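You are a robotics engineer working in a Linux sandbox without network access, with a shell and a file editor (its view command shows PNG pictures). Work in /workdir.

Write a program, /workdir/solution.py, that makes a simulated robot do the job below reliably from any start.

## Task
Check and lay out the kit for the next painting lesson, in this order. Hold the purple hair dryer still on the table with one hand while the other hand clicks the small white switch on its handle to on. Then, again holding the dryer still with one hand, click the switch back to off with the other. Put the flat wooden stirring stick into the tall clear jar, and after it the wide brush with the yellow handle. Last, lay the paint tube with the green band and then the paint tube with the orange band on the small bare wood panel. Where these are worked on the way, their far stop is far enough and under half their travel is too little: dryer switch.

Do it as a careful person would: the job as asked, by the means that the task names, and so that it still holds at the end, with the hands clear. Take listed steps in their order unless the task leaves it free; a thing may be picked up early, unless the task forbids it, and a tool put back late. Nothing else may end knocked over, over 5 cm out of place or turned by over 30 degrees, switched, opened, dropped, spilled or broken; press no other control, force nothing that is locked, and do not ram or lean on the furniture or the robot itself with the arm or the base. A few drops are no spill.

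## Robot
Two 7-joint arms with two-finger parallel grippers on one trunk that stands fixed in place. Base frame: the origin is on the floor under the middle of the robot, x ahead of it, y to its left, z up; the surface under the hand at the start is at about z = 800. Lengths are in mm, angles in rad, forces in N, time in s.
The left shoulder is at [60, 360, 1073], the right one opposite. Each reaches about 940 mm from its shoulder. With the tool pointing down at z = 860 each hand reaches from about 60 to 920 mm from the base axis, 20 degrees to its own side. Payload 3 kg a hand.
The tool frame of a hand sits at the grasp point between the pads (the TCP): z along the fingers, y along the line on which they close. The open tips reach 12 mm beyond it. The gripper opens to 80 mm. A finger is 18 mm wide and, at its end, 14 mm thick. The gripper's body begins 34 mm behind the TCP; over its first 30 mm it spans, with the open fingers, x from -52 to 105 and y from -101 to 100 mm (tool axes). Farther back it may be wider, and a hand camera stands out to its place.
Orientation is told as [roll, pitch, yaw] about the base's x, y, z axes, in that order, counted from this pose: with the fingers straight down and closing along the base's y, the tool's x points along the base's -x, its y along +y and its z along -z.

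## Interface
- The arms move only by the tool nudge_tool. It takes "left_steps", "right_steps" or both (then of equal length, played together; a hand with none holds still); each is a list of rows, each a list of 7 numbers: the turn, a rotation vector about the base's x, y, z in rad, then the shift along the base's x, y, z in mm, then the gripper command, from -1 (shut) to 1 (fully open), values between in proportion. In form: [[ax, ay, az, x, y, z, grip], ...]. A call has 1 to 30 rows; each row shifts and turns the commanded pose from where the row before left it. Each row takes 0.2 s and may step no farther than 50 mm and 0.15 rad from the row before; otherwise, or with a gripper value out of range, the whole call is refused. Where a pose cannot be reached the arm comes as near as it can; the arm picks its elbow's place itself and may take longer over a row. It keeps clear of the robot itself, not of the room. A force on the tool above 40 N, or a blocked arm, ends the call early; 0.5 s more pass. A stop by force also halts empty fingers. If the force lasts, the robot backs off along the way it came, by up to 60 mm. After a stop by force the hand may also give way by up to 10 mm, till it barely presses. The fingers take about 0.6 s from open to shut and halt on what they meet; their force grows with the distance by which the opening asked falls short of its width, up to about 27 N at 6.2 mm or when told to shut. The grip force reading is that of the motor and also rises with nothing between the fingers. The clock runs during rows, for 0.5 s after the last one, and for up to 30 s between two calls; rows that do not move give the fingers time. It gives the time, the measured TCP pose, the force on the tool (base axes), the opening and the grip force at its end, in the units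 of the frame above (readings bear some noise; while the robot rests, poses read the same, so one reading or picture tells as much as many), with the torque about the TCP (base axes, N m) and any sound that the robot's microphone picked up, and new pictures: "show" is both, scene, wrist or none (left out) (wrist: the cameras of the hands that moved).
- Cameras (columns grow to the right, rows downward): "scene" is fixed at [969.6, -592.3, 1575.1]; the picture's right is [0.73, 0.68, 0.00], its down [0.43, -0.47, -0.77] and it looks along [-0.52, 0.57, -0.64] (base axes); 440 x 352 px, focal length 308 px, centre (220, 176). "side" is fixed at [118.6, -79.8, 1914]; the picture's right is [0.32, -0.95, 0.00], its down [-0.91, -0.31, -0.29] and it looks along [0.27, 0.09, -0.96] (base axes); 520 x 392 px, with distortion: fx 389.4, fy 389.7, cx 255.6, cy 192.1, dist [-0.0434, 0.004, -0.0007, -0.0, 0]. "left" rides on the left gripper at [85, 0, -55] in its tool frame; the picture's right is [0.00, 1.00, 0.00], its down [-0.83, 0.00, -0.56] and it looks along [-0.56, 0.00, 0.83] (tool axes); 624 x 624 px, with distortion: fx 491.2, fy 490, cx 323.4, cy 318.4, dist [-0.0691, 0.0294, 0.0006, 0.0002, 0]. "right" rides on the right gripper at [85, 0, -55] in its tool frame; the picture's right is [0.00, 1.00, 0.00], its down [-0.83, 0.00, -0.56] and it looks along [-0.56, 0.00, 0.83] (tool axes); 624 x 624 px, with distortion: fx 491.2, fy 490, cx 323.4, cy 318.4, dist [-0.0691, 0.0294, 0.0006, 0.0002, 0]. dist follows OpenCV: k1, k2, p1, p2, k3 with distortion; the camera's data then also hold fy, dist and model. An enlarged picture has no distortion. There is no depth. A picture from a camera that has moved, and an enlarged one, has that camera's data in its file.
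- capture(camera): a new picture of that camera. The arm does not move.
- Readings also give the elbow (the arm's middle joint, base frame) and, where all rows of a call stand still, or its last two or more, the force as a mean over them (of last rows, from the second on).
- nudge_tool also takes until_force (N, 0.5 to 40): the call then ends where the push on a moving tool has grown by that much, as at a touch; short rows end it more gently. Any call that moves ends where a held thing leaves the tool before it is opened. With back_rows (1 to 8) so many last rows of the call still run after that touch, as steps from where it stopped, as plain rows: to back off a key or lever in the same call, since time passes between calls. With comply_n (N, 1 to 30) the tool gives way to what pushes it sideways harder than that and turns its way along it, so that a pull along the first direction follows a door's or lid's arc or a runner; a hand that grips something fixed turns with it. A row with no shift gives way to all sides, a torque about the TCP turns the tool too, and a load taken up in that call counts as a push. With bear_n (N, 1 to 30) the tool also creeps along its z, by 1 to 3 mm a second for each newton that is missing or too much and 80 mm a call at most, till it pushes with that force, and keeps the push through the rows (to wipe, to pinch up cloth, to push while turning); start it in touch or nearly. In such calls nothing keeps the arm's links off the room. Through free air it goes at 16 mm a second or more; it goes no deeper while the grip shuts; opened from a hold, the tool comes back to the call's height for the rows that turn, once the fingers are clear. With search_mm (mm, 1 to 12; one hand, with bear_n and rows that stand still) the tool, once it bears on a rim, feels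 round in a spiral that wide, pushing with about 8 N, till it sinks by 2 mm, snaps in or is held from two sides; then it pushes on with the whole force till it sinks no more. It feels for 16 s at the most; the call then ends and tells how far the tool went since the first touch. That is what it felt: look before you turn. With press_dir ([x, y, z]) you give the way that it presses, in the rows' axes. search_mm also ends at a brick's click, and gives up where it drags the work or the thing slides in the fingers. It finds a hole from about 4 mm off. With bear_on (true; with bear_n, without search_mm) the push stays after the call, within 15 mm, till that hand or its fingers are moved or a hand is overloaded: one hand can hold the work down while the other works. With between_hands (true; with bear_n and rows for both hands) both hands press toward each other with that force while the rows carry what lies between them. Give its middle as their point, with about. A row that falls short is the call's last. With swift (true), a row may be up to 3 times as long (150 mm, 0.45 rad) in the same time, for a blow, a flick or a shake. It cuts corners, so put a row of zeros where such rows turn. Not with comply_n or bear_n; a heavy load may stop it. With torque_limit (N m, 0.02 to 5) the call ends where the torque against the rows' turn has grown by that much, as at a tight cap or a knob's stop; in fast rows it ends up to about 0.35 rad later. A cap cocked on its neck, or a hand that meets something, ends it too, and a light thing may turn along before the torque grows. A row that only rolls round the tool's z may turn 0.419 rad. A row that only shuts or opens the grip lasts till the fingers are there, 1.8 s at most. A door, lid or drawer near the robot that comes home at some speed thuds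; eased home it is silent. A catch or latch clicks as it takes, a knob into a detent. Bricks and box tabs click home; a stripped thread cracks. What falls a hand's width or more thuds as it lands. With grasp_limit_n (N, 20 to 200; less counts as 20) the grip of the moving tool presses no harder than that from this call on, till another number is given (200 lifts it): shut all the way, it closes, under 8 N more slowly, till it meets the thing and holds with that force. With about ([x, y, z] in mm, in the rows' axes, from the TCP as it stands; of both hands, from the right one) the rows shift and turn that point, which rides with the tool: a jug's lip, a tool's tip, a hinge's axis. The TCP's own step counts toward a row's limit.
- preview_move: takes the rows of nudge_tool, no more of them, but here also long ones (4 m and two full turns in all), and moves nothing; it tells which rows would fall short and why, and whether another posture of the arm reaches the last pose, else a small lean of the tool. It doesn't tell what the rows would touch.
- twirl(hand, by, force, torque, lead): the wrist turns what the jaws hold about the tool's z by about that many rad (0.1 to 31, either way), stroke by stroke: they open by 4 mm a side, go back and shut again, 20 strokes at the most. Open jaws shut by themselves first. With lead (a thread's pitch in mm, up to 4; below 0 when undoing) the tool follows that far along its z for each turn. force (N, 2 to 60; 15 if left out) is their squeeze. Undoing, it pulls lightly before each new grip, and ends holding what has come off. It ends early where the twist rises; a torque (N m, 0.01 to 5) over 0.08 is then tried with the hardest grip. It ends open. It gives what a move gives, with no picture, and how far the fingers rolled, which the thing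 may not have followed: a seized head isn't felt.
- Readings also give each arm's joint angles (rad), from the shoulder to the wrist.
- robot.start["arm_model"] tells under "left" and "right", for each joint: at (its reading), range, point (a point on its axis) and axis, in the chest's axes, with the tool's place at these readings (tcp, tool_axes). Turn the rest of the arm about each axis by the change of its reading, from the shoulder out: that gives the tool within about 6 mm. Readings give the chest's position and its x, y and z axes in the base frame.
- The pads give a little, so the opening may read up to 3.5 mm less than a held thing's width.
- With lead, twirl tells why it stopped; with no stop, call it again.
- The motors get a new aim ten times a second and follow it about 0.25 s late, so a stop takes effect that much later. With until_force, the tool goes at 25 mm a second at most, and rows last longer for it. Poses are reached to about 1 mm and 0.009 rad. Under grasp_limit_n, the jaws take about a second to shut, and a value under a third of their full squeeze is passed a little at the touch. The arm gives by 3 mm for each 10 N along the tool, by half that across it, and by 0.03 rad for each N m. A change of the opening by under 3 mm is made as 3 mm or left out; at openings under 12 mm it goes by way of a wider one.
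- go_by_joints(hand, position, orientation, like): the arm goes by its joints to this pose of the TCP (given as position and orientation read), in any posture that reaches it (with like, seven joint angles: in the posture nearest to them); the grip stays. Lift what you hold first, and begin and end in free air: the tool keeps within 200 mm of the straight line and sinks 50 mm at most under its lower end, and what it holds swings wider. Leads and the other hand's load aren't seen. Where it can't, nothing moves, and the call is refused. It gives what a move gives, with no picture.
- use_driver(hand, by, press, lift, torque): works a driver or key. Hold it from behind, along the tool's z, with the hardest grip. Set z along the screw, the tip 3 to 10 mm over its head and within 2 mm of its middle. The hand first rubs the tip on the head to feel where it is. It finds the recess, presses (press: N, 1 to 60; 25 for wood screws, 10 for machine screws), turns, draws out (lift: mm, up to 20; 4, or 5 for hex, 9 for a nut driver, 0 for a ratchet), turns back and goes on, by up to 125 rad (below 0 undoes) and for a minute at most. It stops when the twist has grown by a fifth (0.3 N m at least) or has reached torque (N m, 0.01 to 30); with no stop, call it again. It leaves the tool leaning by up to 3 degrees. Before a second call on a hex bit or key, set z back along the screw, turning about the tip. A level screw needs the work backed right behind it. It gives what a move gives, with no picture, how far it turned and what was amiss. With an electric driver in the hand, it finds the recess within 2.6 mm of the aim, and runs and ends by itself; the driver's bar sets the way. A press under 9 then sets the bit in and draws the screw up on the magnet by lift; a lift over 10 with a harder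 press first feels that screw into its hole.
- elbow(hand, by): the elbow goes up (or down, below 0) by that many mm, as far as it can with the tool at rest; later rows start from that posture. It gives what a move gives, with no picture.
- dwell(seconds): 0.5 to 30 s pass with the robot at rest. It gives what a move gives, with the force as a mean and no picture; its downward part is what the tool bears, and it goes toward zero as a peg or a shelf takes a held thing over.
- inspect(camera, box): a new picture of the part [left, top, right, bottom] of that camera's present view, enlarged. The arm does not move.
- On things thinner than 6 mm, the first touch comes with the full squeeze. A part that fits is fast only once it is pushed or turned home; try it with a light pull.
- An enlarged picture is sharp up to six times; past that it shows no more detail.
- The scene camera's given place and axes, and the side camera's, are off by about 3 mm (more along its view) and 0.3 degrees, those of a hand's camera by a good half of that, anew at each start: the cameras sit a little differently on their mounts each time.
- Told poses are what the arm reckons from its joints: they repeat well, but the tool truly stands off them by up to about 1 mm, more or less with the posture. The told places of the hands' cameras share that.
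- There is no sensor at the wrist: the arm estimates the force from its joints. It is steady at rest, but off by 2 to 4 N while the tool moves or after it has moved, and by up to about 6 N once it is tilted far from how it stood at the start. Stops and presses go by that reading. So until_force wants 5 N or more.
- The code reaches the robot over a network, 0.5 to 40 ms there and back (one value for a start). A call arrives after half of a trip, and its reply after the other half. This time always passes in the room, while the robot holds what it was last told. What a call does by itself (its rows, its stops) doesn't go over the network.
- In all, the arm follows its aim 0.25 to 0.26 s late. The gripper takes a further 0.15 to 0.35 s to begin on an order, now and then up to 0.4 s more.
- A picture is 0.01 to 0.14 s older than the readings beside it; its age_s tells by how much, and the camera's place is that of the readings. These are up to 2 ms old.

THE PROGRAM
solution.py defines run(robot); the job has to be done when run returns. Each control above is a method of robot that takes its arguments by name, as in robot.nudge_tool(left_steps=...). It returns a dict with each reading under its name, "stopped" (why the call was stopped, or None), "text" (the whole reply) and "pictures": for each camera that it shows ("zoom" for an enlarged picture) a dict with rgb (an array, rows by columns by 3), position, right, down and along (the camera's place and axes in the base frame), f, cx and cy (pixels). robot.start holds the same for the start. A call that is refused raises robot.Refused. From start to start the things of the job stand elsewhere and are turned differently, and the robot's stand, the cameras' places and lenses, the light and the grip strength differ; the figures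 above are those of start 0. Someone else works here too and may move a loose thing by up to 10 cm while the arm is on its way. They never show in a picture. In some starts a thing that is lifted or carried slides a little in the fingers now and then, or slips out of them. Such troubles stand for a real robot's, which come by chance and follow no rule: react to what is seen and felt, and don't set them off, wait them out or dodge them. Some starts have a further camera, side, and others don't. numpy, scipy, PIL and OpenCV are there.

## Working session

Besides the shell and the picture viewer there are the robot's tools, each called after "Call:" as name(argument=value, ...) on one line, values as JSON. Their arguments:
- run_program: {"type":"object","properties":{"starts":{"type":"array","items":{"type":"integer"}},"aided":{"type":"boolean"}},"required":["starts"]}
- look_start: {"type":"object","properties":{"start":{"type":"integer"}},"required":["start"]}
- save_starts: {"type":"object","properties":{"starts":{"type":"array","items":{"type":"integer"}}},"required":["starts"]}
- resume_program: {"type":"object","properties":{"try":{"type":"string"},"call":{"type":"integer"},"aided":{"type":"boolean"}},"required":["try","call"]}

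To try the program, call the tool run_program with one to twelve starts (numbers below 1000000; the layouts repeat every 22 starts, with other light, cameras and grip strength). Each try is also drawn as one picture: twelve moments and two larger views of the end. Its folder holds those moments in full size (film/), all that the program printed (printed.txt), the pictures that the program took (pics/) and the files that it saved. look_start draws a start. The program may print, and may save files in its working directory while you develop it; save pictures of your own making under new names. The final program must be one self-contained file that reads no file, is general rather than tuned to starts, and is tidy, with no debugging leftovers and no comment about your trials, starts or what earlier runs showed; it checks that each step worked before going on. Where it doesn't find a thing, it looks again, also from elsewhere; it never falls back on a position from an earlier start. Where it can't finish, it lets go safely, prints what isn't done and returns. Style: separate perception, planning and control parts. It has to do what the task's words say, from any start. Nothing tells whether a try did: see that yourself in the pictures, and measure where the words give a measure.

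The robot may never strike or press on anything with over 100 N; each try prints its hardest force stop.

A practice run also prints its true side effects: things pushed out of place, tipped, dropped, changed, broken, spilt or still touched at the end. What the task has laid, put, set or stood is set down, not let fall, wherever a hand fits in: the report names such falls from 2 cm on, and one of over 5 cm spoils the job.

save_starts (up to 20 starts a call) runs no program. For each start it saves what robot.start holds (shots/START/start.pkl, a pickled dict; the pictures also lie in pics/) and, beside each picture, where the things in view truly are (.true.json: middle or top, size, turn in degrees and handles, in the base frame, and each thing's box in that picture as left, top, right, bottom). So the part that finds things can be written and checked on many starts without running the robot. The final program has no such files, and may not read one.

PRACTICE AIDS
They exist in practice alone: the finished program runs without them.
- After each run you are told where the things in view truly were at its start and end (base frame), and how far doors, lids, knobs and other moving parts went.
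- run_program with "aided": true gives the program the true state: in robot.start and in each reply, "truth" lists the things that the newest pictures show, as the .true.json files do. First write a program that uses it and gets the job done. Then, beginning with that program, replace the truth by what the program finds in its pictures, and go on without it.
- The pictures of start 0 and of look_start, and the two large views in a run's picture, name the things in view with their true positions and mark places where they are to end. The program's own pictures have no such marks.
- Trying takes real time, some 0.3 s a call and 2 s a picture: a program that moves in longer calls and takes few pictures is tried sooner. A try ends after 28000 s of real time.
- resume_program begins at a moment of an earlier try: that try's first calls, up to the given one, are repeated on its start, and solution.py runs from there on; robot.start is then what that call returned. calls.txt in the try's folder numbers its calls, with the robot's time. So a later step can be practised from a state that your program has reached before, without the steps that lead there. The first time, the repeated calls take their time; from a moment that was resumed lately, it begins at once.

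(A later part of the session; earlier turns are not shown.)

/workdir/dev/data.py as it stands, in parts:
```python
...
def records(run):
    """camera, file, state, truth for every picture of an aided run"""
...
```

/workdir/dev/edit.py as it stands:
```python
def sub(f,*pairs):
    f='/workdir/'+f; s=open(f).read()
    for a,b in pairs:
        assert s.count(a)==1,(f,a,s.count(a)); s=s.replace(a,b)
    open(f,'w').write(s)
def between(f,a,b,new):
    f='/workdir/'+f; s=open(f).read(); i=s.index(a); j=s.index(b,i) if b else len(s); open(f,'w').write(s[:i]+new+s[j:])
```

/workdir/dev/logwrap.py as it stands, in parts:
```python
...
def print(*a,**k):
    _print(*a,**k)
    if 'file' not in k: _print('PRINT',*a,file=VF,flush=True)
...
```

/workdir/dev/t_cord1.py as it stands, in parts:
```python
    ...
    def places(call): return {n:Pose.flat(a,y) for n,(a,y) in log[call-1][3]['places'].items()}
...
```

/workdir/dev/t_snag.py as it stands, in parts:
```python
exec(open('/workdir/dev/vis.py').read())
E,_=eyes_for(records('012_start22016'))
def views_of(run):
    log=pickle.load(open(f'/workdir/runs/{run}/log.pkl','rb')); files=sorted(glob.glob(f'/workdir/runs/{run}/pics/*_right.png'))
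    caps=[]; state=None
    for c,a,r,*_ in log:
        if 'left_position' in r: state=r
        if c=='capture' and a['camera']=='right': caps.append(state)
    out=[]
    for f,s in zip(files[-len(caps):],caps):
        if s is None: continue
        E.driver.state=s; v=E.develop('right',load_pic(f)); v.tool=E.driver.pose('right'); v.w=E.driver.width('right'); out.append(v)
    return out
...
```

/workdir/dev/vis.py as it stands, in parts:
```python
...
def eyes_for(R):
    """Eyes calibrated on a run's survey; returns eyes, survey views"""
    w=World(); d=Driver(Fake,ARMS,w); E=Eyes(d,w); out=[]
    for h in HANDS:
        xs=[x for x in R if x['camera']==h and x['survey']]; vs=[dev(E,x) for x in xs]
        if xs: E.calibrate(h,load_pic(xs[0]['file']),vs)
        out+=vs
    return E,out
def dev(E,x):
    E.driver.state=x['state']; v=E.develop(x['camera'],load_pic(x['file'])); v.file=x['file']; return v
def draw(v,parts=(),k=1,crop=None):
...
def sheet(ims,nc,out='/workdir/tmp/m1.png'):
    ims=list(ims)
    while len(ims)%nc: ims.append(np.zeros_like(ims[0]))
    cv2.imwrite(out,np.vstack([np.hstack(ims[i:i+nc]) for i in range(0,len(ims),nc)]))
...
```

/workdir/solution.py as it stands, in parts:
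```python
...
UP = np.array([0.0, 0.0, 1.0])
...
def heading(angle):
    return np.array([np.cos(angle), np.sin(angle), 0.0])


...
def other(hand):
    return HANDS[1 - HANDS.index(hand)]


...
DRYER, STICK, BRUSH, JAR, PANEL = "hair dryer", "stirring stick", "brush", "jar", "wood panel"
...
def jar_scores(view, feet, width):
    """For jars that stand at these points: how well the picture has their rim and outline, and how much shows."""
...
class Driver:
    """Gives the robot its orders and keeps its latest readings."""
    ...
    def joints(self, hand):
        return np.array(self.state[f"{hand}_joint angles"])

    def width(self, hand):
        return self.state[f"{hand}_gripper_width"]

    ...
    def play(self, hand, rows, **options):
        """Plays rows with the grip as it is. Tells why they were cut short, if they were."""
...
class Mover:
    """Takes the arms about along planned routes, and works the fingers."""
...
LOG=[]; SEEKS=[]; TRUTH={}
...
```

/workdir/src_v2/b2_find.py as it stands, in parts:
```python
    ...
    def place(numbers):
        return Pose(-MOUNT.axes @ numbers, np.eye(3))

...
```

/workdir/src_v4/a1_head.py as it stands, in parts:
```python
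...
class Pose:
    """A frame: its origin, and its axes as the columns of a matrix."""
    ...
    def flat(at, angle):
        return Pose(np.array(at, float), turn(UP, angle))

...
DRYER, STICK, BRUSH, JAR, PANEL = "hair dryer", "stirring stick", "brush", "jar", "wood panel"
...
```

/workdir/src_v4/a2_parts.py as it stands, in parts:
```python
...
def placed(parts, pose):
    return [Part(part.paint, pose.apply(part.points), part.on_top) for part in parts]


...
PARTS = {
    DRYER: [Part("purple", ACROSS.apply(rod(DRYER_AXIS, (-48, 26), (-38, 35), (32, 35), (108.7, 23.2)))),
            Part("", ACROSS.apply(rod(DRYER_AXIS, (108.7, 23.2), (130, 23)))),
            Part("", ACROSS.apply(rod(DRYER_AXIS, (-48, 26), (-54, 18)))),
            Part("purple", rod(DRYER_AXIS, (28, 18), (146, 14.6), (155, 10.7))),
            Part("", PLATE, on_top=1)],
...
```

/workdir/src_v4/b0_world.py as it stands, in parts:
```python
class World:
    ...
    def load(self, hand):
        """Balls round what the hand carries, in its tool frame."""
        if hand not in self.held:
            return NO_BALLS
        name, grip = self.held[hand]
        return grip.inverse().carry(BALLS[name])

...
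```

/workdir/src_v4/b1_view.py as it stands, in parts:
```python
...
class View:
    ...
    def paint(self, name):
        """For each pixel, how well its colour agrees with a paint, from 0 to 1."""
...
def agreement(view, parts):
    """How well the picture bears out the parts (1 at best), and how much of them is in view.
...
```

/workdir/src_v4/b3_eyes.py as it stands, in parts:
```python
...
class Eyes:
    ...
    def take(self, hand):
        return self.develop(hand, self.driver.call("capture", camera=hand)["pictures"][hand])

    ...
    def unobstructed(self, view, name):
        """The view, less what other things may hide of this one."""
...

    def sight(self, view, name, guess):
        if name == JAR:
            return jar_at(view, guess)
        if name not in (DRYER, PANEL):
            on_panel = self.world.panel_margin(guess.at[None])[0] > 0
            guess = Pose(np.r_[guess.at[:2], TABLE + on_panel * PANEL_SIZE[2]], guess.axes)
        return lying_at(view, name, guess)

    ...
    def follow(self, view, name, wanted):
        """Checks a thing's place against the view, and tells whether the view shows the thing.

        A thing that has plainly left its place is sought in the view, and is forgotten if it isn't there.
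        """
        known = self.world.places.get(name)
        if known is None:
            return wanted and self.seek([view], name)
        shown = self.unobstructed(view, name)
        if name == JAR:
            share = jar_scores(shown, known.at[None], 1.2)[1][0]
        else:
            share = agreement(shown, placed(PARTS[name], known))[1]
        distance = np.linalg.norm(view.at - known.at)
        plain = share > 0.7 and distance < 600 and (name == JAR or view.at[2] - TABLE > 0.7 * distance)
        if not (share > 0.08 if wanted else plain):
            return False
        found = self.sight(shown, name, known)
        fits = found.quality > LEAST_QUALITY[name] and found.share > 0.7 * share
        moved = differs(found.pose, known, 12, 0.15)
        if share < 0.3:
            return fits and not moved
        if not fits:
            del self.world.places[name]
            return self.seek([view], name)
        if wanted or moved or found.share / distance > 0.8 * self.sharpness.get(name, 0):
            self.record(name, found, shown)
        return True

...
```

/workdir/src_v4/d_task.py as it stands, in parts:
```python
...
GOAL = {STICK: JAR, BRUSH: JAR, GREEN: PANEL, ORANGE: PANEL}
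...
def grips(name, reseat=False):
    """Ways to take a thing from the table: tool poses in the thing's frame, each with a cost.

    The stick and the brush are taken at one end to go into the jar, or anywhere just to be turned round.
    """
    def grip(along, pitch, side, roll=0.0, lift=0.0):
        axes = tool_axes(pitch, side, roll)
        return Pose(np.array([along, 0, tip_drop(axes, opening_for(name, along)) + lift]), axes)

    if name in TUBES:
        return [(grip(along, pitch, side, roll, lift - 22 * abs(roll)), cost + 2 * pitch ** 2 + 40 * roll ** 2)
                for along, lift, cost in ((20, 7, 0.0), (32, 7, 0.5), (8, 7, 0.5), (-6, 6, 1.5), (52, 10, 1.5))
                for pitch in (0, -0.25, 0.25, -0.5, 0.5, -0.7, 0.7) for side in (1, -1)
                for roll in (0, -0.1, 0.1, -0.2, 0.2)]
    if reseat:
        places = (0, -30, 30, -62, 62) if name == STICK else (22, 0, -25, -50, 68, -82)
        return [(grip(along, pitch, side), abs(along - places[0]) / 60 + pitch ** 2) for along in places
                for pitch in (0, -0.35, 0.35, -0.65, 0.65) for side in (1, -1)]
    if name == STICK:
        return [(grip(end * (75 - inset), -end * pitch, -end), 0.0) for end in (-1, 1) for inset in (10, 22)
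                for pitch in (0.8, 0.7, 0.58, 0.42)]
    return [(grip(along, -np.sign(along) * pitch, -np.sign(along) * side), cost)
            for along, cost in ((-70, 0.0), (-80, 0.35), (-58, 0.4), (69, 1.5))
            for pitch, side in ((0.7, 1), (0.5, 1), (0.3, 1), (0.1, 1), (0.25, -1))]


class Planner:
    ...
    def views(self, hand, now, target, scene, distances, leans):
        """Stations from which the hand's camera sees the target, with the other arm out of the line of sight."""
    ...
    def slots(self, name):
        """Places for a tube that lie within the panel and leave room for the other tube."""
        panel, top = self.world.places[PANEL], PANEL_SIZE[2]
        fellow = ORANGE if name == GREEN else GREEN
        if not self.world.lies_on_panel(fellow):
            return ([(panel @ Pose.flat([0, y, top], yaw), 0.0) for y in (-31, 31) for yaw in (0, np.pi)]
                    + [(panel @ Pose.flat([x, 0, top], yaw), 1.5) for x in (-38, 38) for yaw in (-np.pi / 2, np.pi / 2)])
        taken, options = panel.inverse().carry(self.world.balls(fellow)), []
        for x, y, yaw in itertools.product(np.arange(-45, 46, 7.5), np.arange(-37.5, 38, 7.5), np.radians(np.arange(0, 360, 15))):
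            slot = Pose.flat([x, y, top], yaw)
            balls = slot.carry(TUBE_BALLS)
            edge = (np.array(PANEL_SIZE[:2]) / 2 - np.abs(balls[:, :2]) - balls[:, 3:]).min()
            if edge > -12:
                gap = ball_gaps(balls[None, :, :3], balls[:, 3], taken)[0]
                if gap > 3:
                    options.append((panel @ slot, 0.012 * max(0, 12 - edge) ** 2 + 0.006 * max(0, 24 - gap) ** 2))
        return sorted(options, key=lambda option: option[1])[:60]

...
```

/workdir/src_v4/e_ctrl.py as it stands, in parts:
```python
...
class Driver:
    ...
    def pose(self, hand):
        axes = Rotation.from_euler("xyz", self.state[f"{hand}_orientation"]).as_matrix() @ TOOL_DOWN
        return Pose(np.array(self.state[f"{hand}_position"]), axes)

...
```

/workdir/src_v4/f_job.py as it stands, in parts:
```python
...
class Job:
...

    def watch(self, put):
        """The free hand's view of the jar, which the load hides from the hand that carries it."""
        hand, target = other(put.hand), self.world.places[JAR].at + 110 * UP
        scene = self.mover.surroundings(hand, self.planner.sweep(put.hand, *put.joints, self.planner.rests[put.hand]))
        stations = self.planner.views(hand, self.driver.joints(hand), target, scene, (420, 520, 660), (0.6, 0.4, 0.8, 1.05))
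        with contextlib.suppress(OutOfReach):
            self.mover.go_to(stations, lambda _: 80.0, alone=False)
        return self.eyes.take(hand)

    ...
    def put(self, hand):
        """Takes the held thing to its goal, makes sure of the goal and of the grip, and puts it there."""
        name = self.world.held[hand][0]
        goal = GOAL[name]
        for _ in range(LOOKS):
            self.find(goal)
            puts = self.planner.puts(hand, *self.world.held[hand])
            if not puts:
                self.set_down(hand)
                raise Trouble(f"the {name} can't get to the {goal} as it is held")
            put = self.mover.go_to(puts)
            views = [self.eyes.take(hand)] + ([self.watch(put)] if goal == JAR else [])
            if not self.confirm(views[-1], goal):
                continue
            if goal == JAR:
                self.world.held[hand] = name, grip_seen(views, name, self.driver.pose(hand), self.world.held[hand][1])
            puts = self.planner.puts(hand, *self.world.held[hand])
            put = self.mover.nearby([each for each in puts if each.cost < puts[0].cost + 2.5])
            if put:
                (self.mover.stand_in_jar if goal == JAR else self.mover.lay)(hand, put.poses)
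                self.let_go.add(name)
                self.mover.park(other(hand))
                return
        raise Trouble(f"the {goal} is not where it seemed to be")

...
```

```bash
cd /workdir; cp -r src src_v4; cp solution.py tmp/solution_v4.py; sed -n '/take orange/,$p' runs/017_start33016/verbose.txt | cut -c1-150
```

```text
> take orange paint tube
> find wood panel orange paint tube
> go_to
  [128] 222.0 go_by left p=[299.1, 369.7, 1453.1] F=[0.0, -1.5, -0.3] w=80.0 
  [129] 223.2 nudge right p=[300.1, -370.6, 1453.0] F=[-0.3, -0.5, -0.1] w=54.7 
  [130] 226.1 go_by right p=[748.1, -171.5, 951.2] F=[1.1, 0.3, 1.4] w=54.7 
< go_to right cost 3.4 [ 747.8 -171.9  820.6] x-6 z21 p0.25 r0.10 s-1 0.0s
  [131] capture right
> confirm orange paint tube
    saw orange paint tube [ 741.1 -166.   800. ] 96 q0.86 sh0.91  
< confirm True 0.3s
> nearby
< nearby right cost 2.1 [ 741.8 -172.   820.6] x-6 z21 p0.25 r0.10 s-1 0.0s
  [132] 228.5 nudge right p=[741.3, -172.2, 950.1] F=[1.9, -0.5, -0.1] w=54.7 
  [133] 229.6 nudge right p=[741.8, -171.7, 866.0] F=[-0.3, 0.0, 0.6] w=54.7 
  [134] capture right
> confirm orange paint tube
    saw orange paint tube [ 741.1 -163.6  800. ] 96 q0.91 sh1.00  
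< confirm True 0.4s
> grasp orange paint tube
  [135] 230.8 nudge right p=[741.7, -169.9, 845.6] F=[0.5, -0.5, 0.4] w=54.7 
  [136] 233.2 nudge right p=[741.9, -169.7, 819.8] F=[0.3, 0.5, 0.9] w=54.7 
  [137] 235.4 nudge right p=[742.3, -169.3, 819.9] F=[1.6, 0.0, -0.6] w=35.1 
  [138] 237.0 nudge right p=[742.0, -169.7, 865.3] F=[0.5, 0.0, -2.3] w=35.1 
  [139] capture right
  [140] 238.4 nudge right p=[741.3, -170.0, 900.6] F=[1.2, -1.2, -2.5] w=35.1 
  [141] capture right
    SNAG False
  [142] 239.5 nudge right p=[742.2, -169.6, 949.6] F=[0.4, -0.1, -1.4] w=35.1 
> put right
> find wood panel
> go_to
  [143] 243.4 go_by right p=[691.8, 87.8, 928.9] F=[-0.5, -2.7, -1.7] w=35.1 
< go_to right cost 0.9 [691.5  87.5 828.9]  0.0s
  [144] capture right
> confirm wood panel
    saw green paint tube [701.4  21.7 809. ] 178 q0.85 sh0.76  
< confirm True 0.3s
> nearby
< nearby right cost 0.9 [684.   87.6 828.9]  0.0s
> lay right
  [145] 244.7 nudge right p=[684.0, 86.8, 928.9] F=[0.1, -0.7, -0.9] w=35.1 
  [146] 245.8 nudge right p=[684.0, 87.7, 859.7] F=[-0.1, -1.0, -1.3] w=35.1 
  [147] 250.8 nudge right p=[684.0, 88.7, 829.0] F=[-0.6, 0.3, 1.0] w=35.1 stopped in row 22 (right hand): the force on the tool changed by as much as
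  [148] 252.0 nudge right p=[684.0, 88.6, 829.0] F=[-0.6, 0.1, 0.5] w=46.2 
  [149] 253.3 nudge right p=[683.7, 87.9, 928.7] F=[-0.2, -0.3, -0.5] w=46.2 
> is_in_place orange paint tube
> find wood panel
> view_of
> go_to
  [150] 254.6 nudge right p=[683.7, 87.9, 928.8] F=[-0.7, -0.6, 0.0] w=80.0 
  [151] 256.3 go_by right p=[712.6, 14.1, 1006.0] F=[-0.7, -0.9, -0.2] w=80.0 
< go_to right cost 0.3 [ 712.5   13.7 1006.7]  0.0s
  [152] capture right
    saw green paint tube [702.   21.6 809. ] 178 q0.88 sh1.00  
    saw orange paint tube [687.1  92.4 809. ] 4 q0.79 sh1.00  
    saw wood panel [701.4  50.  800. ] -0 q0.98 sh0.44  
< is_in_place True 0.8s
  [153] 259.9 go_by right p=[300.1, -370.4, 1453.2] F=[0.3, -1.8, -1.0] w=80.0 
PRINT Done.
cpu 41.1882019
```

View /workdir/runs/017_start33016/film.png

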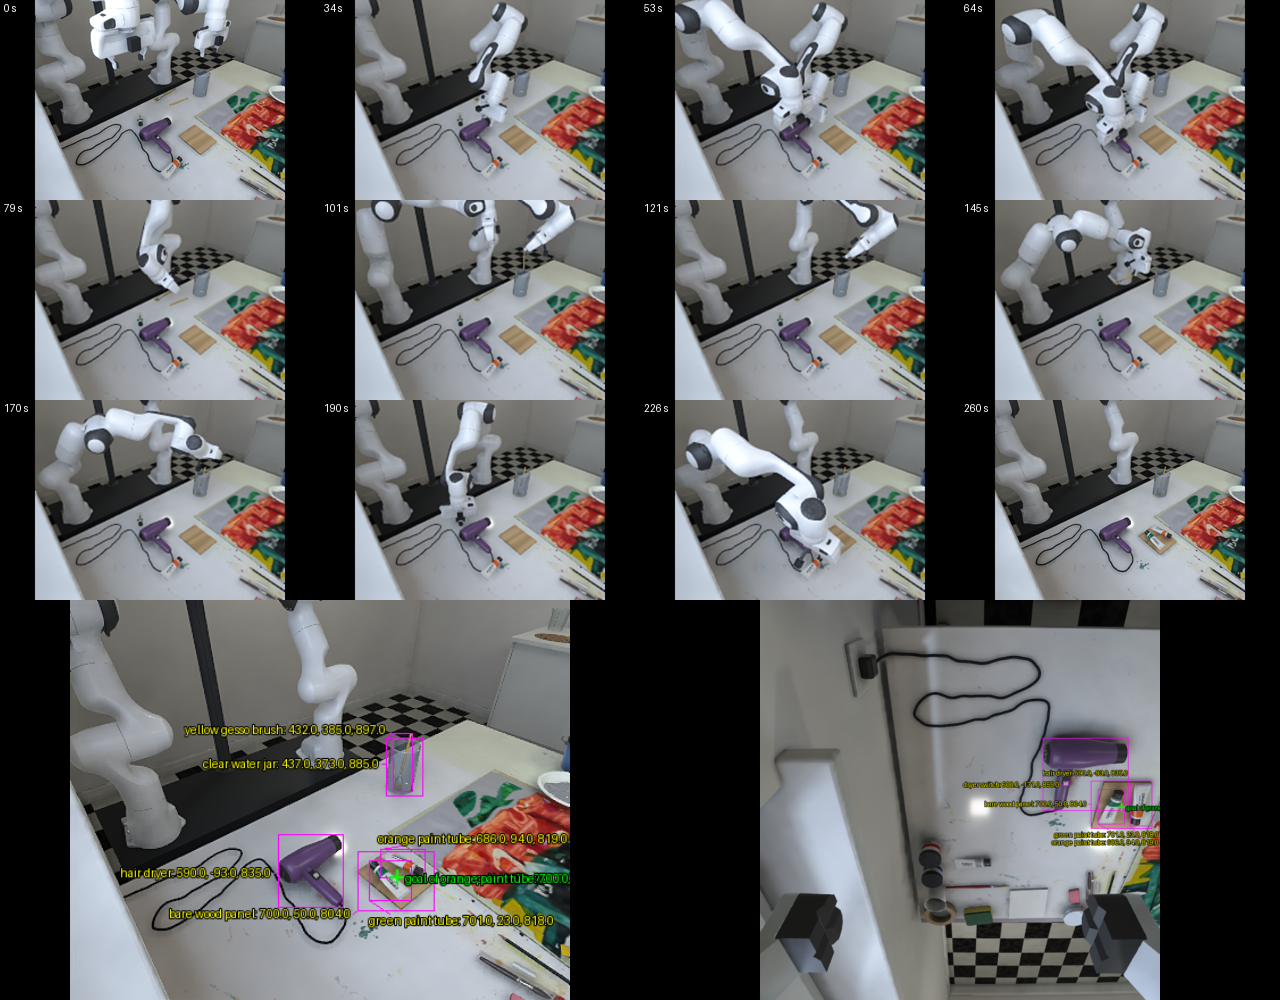

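```bash
cd /workdir; grep -B8 -A6 "SEEK wood" runs/017_start55017/verbose.txt | cut -c1-130; grep -B6 -A4 "SEEK wood" runs/017_start77019/verbose.txt | cut -c1-130; cat > dev/t_pan.py <<'E'
exec(open('/workdir/dev/vis.py').read())
ims=[]
for run in sys.argv[1:]:
    R=records(run); log=pickle.load(open(f'/workdir/runs/{run}/log.pkl','rb')); E,_=eyes_for(R); w=E.world
    x=[x for x in R if x['call']==150][0]
    w.places={n:Pose.flat(a,y) for n,(a,y) in log[149][3]['places'].items()}; w.held={k:(m,Pose(a,b)) for k,(m,a,b) in log[149][3]['held'].items()}
    v=dev(E,x); u=E.unobstructed(v,PANEL); k=w.places[PANEL]; f=E.sight(u,PANEL,k)
    print(run,agreement(u,placed(PARTS[PANEL],k)),f.quality,f.share,f.pose.at-k.at,f.pose.yaw-k.yaw)
    ims+=[draw(u,placed(PARTS[PANEL],k)+placed(PARTS[PANEL],f.pose)),np.repeat((v.paint('wood')*255).astype(np.uint8)[...,None],3,2)]
sheet([cv2.resize(i,(470,470)) for i in ims],4)
E
python dev/t_pan.py 017_start55017 017_start77019
```

```text
> go_to
  [147] 234.1 go_by right p=[598.1, -265.1, 1253.6] F=[-1.6, 2.1, 0.0] w=31.3 
  [148] 235.9 go_by right p=[300.5, -370.3, 1453.1] F=[1.2, 1.3, -0.8] w=31.3 
  [149] 239.1 go_by left p=[678.7, -21.9, 1036.5] F=[-1.4, 0.1, 1.5] w=80.0 
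< go_to left cost 0.6 [ 678.3  -21.8 1036.7]  0.0s
  [150] capture left
    saw green paint tube [651.1 -16.8 800. ] -180 q0.91 sh1.00  
    saw wood panel [651.1 -49.2 800. ] -0 q1.00 sh0.72  
    SEEK wood panel True
PRINT seek wood panel True @ 150
< confirm False 0.7s
> find wood panel
> go_to
  [151] 242.8 go_by left p=[300.0, 369.9, 1452.9] F=[-0.8, -1.8, -0.4] w=80.0 
  [152] 245.3 go_by right p=[604.5, -263.7, 1245.8] F=[0.0, -0.2, -0.6] w=31.3 
  [148] 239.7 go_by left p=[609.0, 258.3, 1318.3] F=[-1.7, -0.9, 0.2] w=80.1 
  [149] 241.4 go_by left p=[721.4, -26.4, 1037.0] F=[-2.4, 0.9, 1.6] w=80.1 
< go_to left cost 0.6 [ 721.2  -26.3 1036.7]  0.0s
  [150] capture left
    saw green paint tube [747.7  30.1 800. ] -180 q0.90 sh1.00  
    saw wood panel [747.3  -1.2 800. ] 0 q1.00 sh0.72  
    SEEK wood panel True
PRINT seek wood panel True @ 150
< confirm False 0.9s
> find wood panel
> go_toTraceback (most recent call last):
  File "/workdir/dev/t_pan.py", line 7, in <module>
    v=dev(E,x); u=E.unobstructed(v,PANEL); k=w.places[PANEL]; f=E.sight(u,PANEL,k)
                                             ~~~~~~~~^^^^^^^
KeyError: 'wood panel'
```

View /workdir/tmp/m1.png

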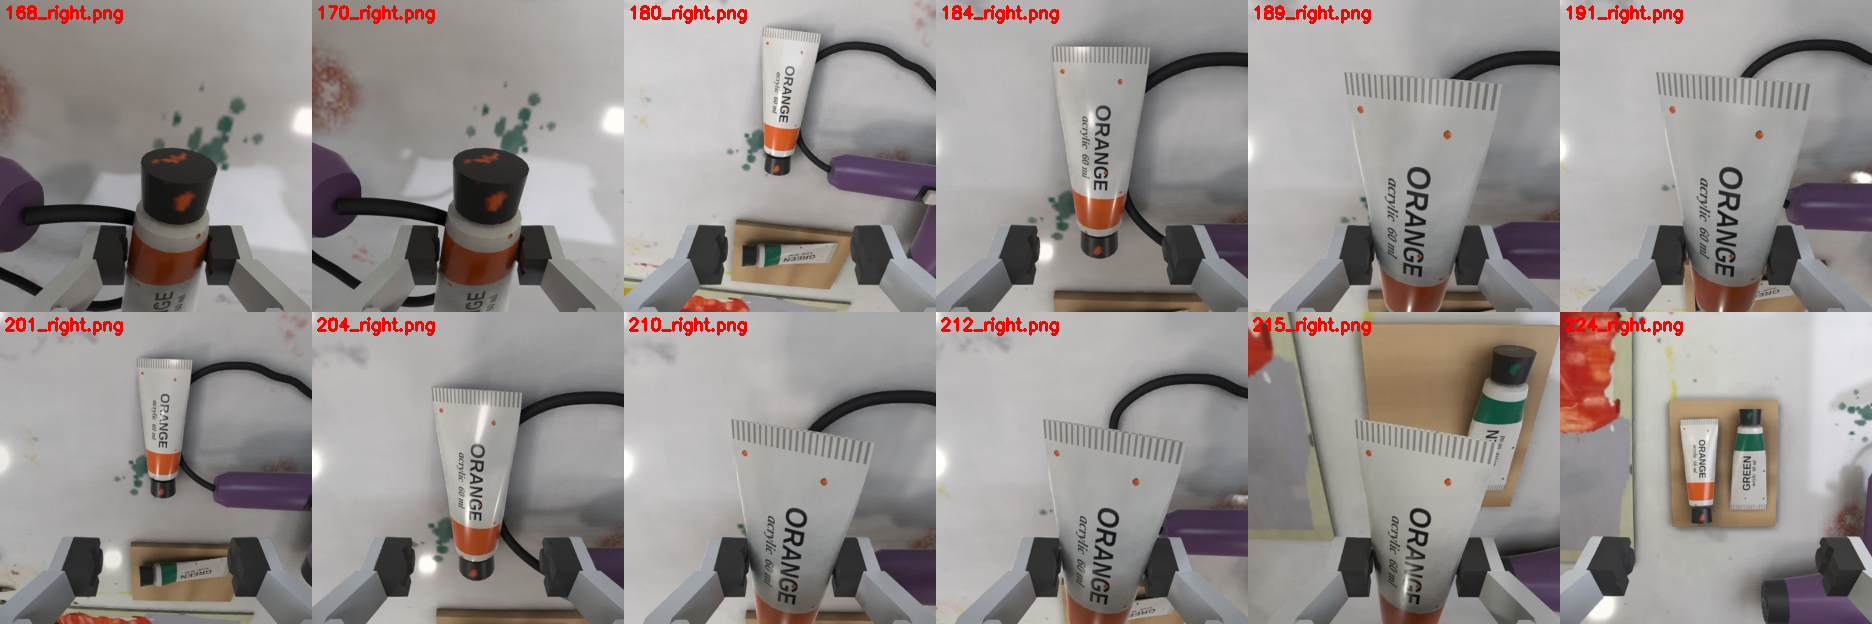

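```bash
cd /workdir; grep -B20 "SEEK wood" runs/017_start55017/verbose.txt | head -13 | cut -c1-130; python - <<'E'
exec(open('dev/edit.py').read())
sub('dev/t_pan.py',("x=[x for x in R if x['call']==150][0]","x=[x for x in R if x.get('call',0)<150][-1]; c=x['call']-1"),("log[149][3]['places']","log[c][3]['places']"),("log[149][3]['held']","log[c][3]['held']"))
E
python dev/t_pan.py 017_start55017 017_start77019
```

```text
  [143] 229.0 nudge right p=[854.3, -327.8, 950.4] F=[0.9, 1.4, -0.9] w=31.3 
> put right
> find wood panel
> go_to
  [144] 231.2 go_by right p=[669.9, -79.7, 929.4] F=[0.4, 0.4, 1.5] w=31.3 
< go_to right cost 0.0 [670.5 -79.7 829.5]  0.0s
  [145] capture right
> confirm wood panel
> recover
  [146] 232.3 nudge right p=[670.0, -79.7, 948.0] F=[-0.9, 0.4, -1.2] w=31.3 
> find wood panel
> view_of
> go_to
017_start55017 (0.9562749862670898, 0.0793776561261975) 0.9820204377174377 0.08260900797356512 [-0.42 -0.6   0.  ] -0.0012566299820404082
017_start77019 (0.39466676115989685, 0.04271986630457489) 0.484372079372406 0.048740948881443855 [ 2.02 -1.21  0.  ] -0.01880948169592975
```

View /workdir/tmp/m1.png

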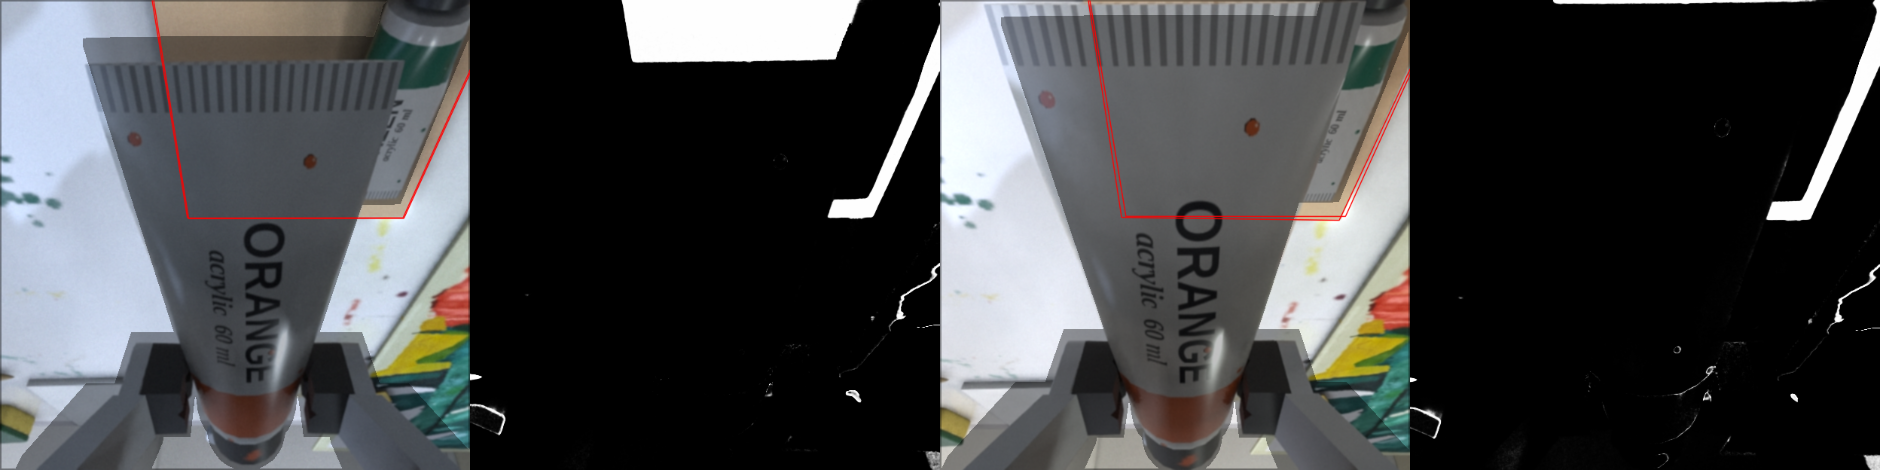

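```bash
cd /workdir; python - <<'E'
exec(open('dev/edit.py').read())
sub('src/d_task.py',
('''lift - 22 * abs(roll)), cost + 2 * pitch ** 2 + 40 * roll ** 2)''','''lift - 22 * abs(roll)),
                 cost + 2 * pitch ** 2 + 40 * roll ** 2 + 0.35 * (side < 0))'''),
('''np.arange(-45, 46, 7.5), np.arange(-37.5, 38, 7.5), np.radians(np.arange(0, 360, 15))):
            slot = Pose.flat([x, y, top], yaw)''','''range(-48, 49, 8), range(-39, 40, 3), range(0, 360, 15)):
            slot = Pose.flat([x, y, top], np.radians(yaw))'''),
('''0.012 * max(0, 12 - edge) ** 2 + 0.006 * max(0, 24 - gap) ** 2))
        return sorted(options, key=lambda option: option[1])[:60]''','''0.012 * max(0, 15 - edge) ** 2 + 0.004 * max(0, 22 - gap) ** 2))
        return sorted(options, key=lambda option: option[1])[:100]'''),
('''for y in (-31, 31) for yaw''','''for y in (-30, 30) for yaw'''))
sub('src/b3_eyes.py',
('''    def sight(self, view''','''    def share(self, view, name):
        """How much of a thing the view would show, if it is at its known place."""
        view, known = self.unobstructed(view, name), self.world.places[name]
        if name == JAR:
            return jar_scores(view, known.at[None], 1.2)[1][0]
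        return agreement(view, placed(PARTS[name], known))[1]

    def sight(self, view'''),
('''        shown = self.unobstructed(view, name)
        if name == JAR:
            share = jar_scores(shown, known.at[None], 1.2)[1][0]
        else:
            share = agreement(shown, placed(PARTS[name], known))[1]
        distance = np.linalg.norm(view.at - known.at)
''','''        share, distance = self.share(view, name), np.linalg.norm(view.at - known.at)
'''),
('''        found = self.sight(shown, name, known)
''','''        shown = self.unobstructed(view, name)
        found = self.sight(shown, name, known)
'''))
sub('src/f_job.py',
('''    def watch(self, put):
        """The free hand's view of the jar, which the load hides from the hand that carries it."""
        hand, target = other(put.hand), self.world.places[JAR].at + 110 * UP
''','''    def watch(self, put, goal):
        """The free hand's view of the goal, which the load hides from the hand that carries it."""
        hand, target = other(put.hand), self.world.places[goal].at + (goal == JAR) * 110 * UP
'''),
('''            views = [self.eyes.take(hand)] + ([self.watch(put)] if goal == JAR else [])
''','''            views = [self.eyes.take(hand)]
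            if goal == JAR or self.eyes.share(views[0], goal) < 0.12:
                views.append(self.watch(put, goal))
'''))
E
cat > dev/faults.py <<'E'

# ---------------- DEV FAULT INJECTION: wrong beliefs and opened jaws, to exercise the recovery ----------------
FR=None; PLAN=[]
def jolt(w,name,why,lo=25,hi=100):
    if name not in w.places: return
    a=FR.uniform(0,6.28); d=FR.uniform(lo,hi); t=FR.uniform(-.4,.4)*(name!=JAR); p=w.places[name]
    w.places[name]=Pose.flat(p.at+d*heading(a),p.yaw+t); w.lately[name]=w.places[name].at
    print('FAULT',why,name,'by %.0f turn %.2f @%d'%(d,t,len(LOG)))
def due(kind,name):
    if (kind,name) in PLAN: PLAN.remove((kind,name)); return True
def before(cls,meth,fn):
    f=getattr(cls,meth)
    def g(self,*a,**k): fn(self,*a,**k); return f(self,*a,**k)
    setattr(cls,meth,g)
before(Job,'take',lambda J,n: due('early',n) and jolt(J.world,n,'early'))
before(Job,'hold_dryer',lambda J: due('early',DRYER) and jolt(J.world,DRYER,'early'))
before(Job,'put',lambda J,h: due('goal',J.world.held[h][0]) and jolt(J.world,GOAL[J.world.held[h][0]],'goal'))
_grasp=Mover.grasp
def grasp(self,pick,name,place):
    if due('late',name): jolt(self.world,name,'late',10,60); place=self.world.places[name]
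    return _grasp(self,pick,name,place)
Mover.grasp=grasp
_swing=Driver.swing; _slide=Driver.slide
def drop(d,hand,why):
    print('FAULT drop',why,d.world.held[hand][0],d.pose(hand).at,'@',len(LOG)); keep=d.openings[hand]
    d.openings[hand]=d.width(hand)+12; d.play(hand,[np.zeros(6)]*2); d.openings[hand]=keep
def swing(self,hand,joints):
    if hand in self.world.held and due('drop0',self.world.held[hand][0]): drop(self,hand,'start'); self.play(hand,[np.zeros(6)])
    elif hand in self.world.held and due('drop1',self.world.held[hand][0]):
        _swing(self,hand,(joints+self.joints(hand))/2); drop(self,hand,'mid'); self.play(hand,[np.zeros(6)])
    return _swing(self,hand,joints)
Driver.swing=swing
_run=run
def run(robot):
    global FR
    FR=np.random.default_rng(int(robot.start['pictures']['left']['rgb'].astype(int).sum()))
    if FR.random()<.6: PLAN.append(('early',DRYER))
    for n in GOAL: PLAN.append((str(FR.choice(KINDS)),n))
    _run(robot)
KINDS=['early','goal','late','drop0','drop1']
E
python dev/t_plan.py 0 5 16 17 2>&1 | cut -c1-150; dev/build.sh; cat dev/faults.py >> solution.py
```

```text
0 hold left 1.8 [  0. 116.  35.] [ 0.16 -0.56 -0.81] route1/0.0 click 0.6 x-0 z7 p0.00 r0.10 s-1 route1/0.0 t3.8
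   stirri left cost 3.5 put 3.5 x-65 z13 p0.70 r0.00 s+1  route1/0.0 route3/0.1 watch ('1.8', 420, 'route1/0.0') t0.8
   brush left cost 0.1 put 0.1 x-70 z13 p0.30 r0.00 s+1  route1/0.0 route2/0.2 watch ('1.7', 420, 'route1/0.0') t0.2
   green  left cost 0.0 put 0.0 x20 z18 p0.00 r0.00 s+1  route1/0.0 route1/0.0 watch ('2.4', 420, 'route1/0.0') t1.5
   orange right cost 0.2 put 0.2 x20 z18 p0.00 r0.00 s+1  route1/0.0 route1/0.0 watch ('1.4', 520, 'route1/0.0') t1.7
5 hold left 4.4 [  0. 116.  35.] [-0.18 -0.43 -0.88] route1/0.0 click 2.8 x4 z9 p-0.45 r0.09 s+1 route1/0.0 t2.8
   stirri right cost 3.6 put 3.5 x-65 z13 p0.70 r0.00 s+1  route1/0.0 route2/0.1 watch ('2.3', 420, 'route3/0.2') t0.9
   brush left cost 2.2 put 0.1 x69 z13 p-0.70 r0.00 s-1  route1/0.0 route3/0.2 watch ('2.3', 420, 'routeNONE/0.9') t0.3
   green  left cost 0.8 put 0.0 x20 z20 p-0.25 r0.00 s-1  route1/0.0 route1/0.0 watch ('1.4', 420, 'route1/0.0') t1.5
   orange right cost 0.7 put 0.2 x20 z20 p0.25 r0.00 s-1  route1/0.0 route1/0.0 watch ('2.6', 420, 'route1/0.0') t1.6
16 hold left 2.0 [  0. 116.  35.] [ 0.16 -0.56 -0.81] route1/0.0 click 0.6 x-0 z7 p0.00 r0.10 s-1 route1/0.0 t5.4
   stirri left cost 3.6 put 3.5 x-65 z13 p0.70 r0.00 s+1  route1/0.0 route3/0.2 watch ('2.4', 420, 'route1/0.0') t0.6
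   brush right cost 0.6 put 0.2 x-70 z13 p0.30 r0.00 s+1  route1/0.0 route2/0.1 watch ('1.0', 420, 'route1/0.0') t0.3
   green  left cost 0.1 put 0.0 x20 z20 p0.25 r0.00 s+1  route1/0.0 route1/0.0 watch ('2.7', 420, 'route1/0.0') t1.6
   orange right cost 0.3 put 0.2 x20 z20 p0.25 r0.00 s+1  route1/0.0 route1/0.0 watch ('1.9', 420, 'route1/0.0') t2.0
17 hold left 2.6 [  0. 116.  35.] [ 0.16 -0.56 -0.81] route1/0.0 click 0.6 x-0 z7 p0.00 r0.10 s-1 route1/0.0 t3.9
   stirri right cost 3.7 put 3.5 x65 z13 p-0.70 r0.00 s-1  route1/0.0 route2/0.1 watch ('1.0', 420, 'route1/0.0') t0.9
   brush left cost 0.1 put 0.1 x-70 z13 p0.30 r0.00 s+1  route1/0.0 route2/0.2 watch ('3.2', 420, 'route1/0.0') t0.5
   green  left cost 0.0 put 0.0 x20 z18 p0.00 r0.00 s+1  route1/0.0 route1/0.0 watch ('2.1', 420, 'route1/0.0') t1.4
   orange right cost 0.7 put 0.2 x20 z20 p0.25 r0.00 s-1  route1/0.0 route1/0.0 watch ('1.9', 420, 'route1/0.0') t1.6
2108 solution.py
```

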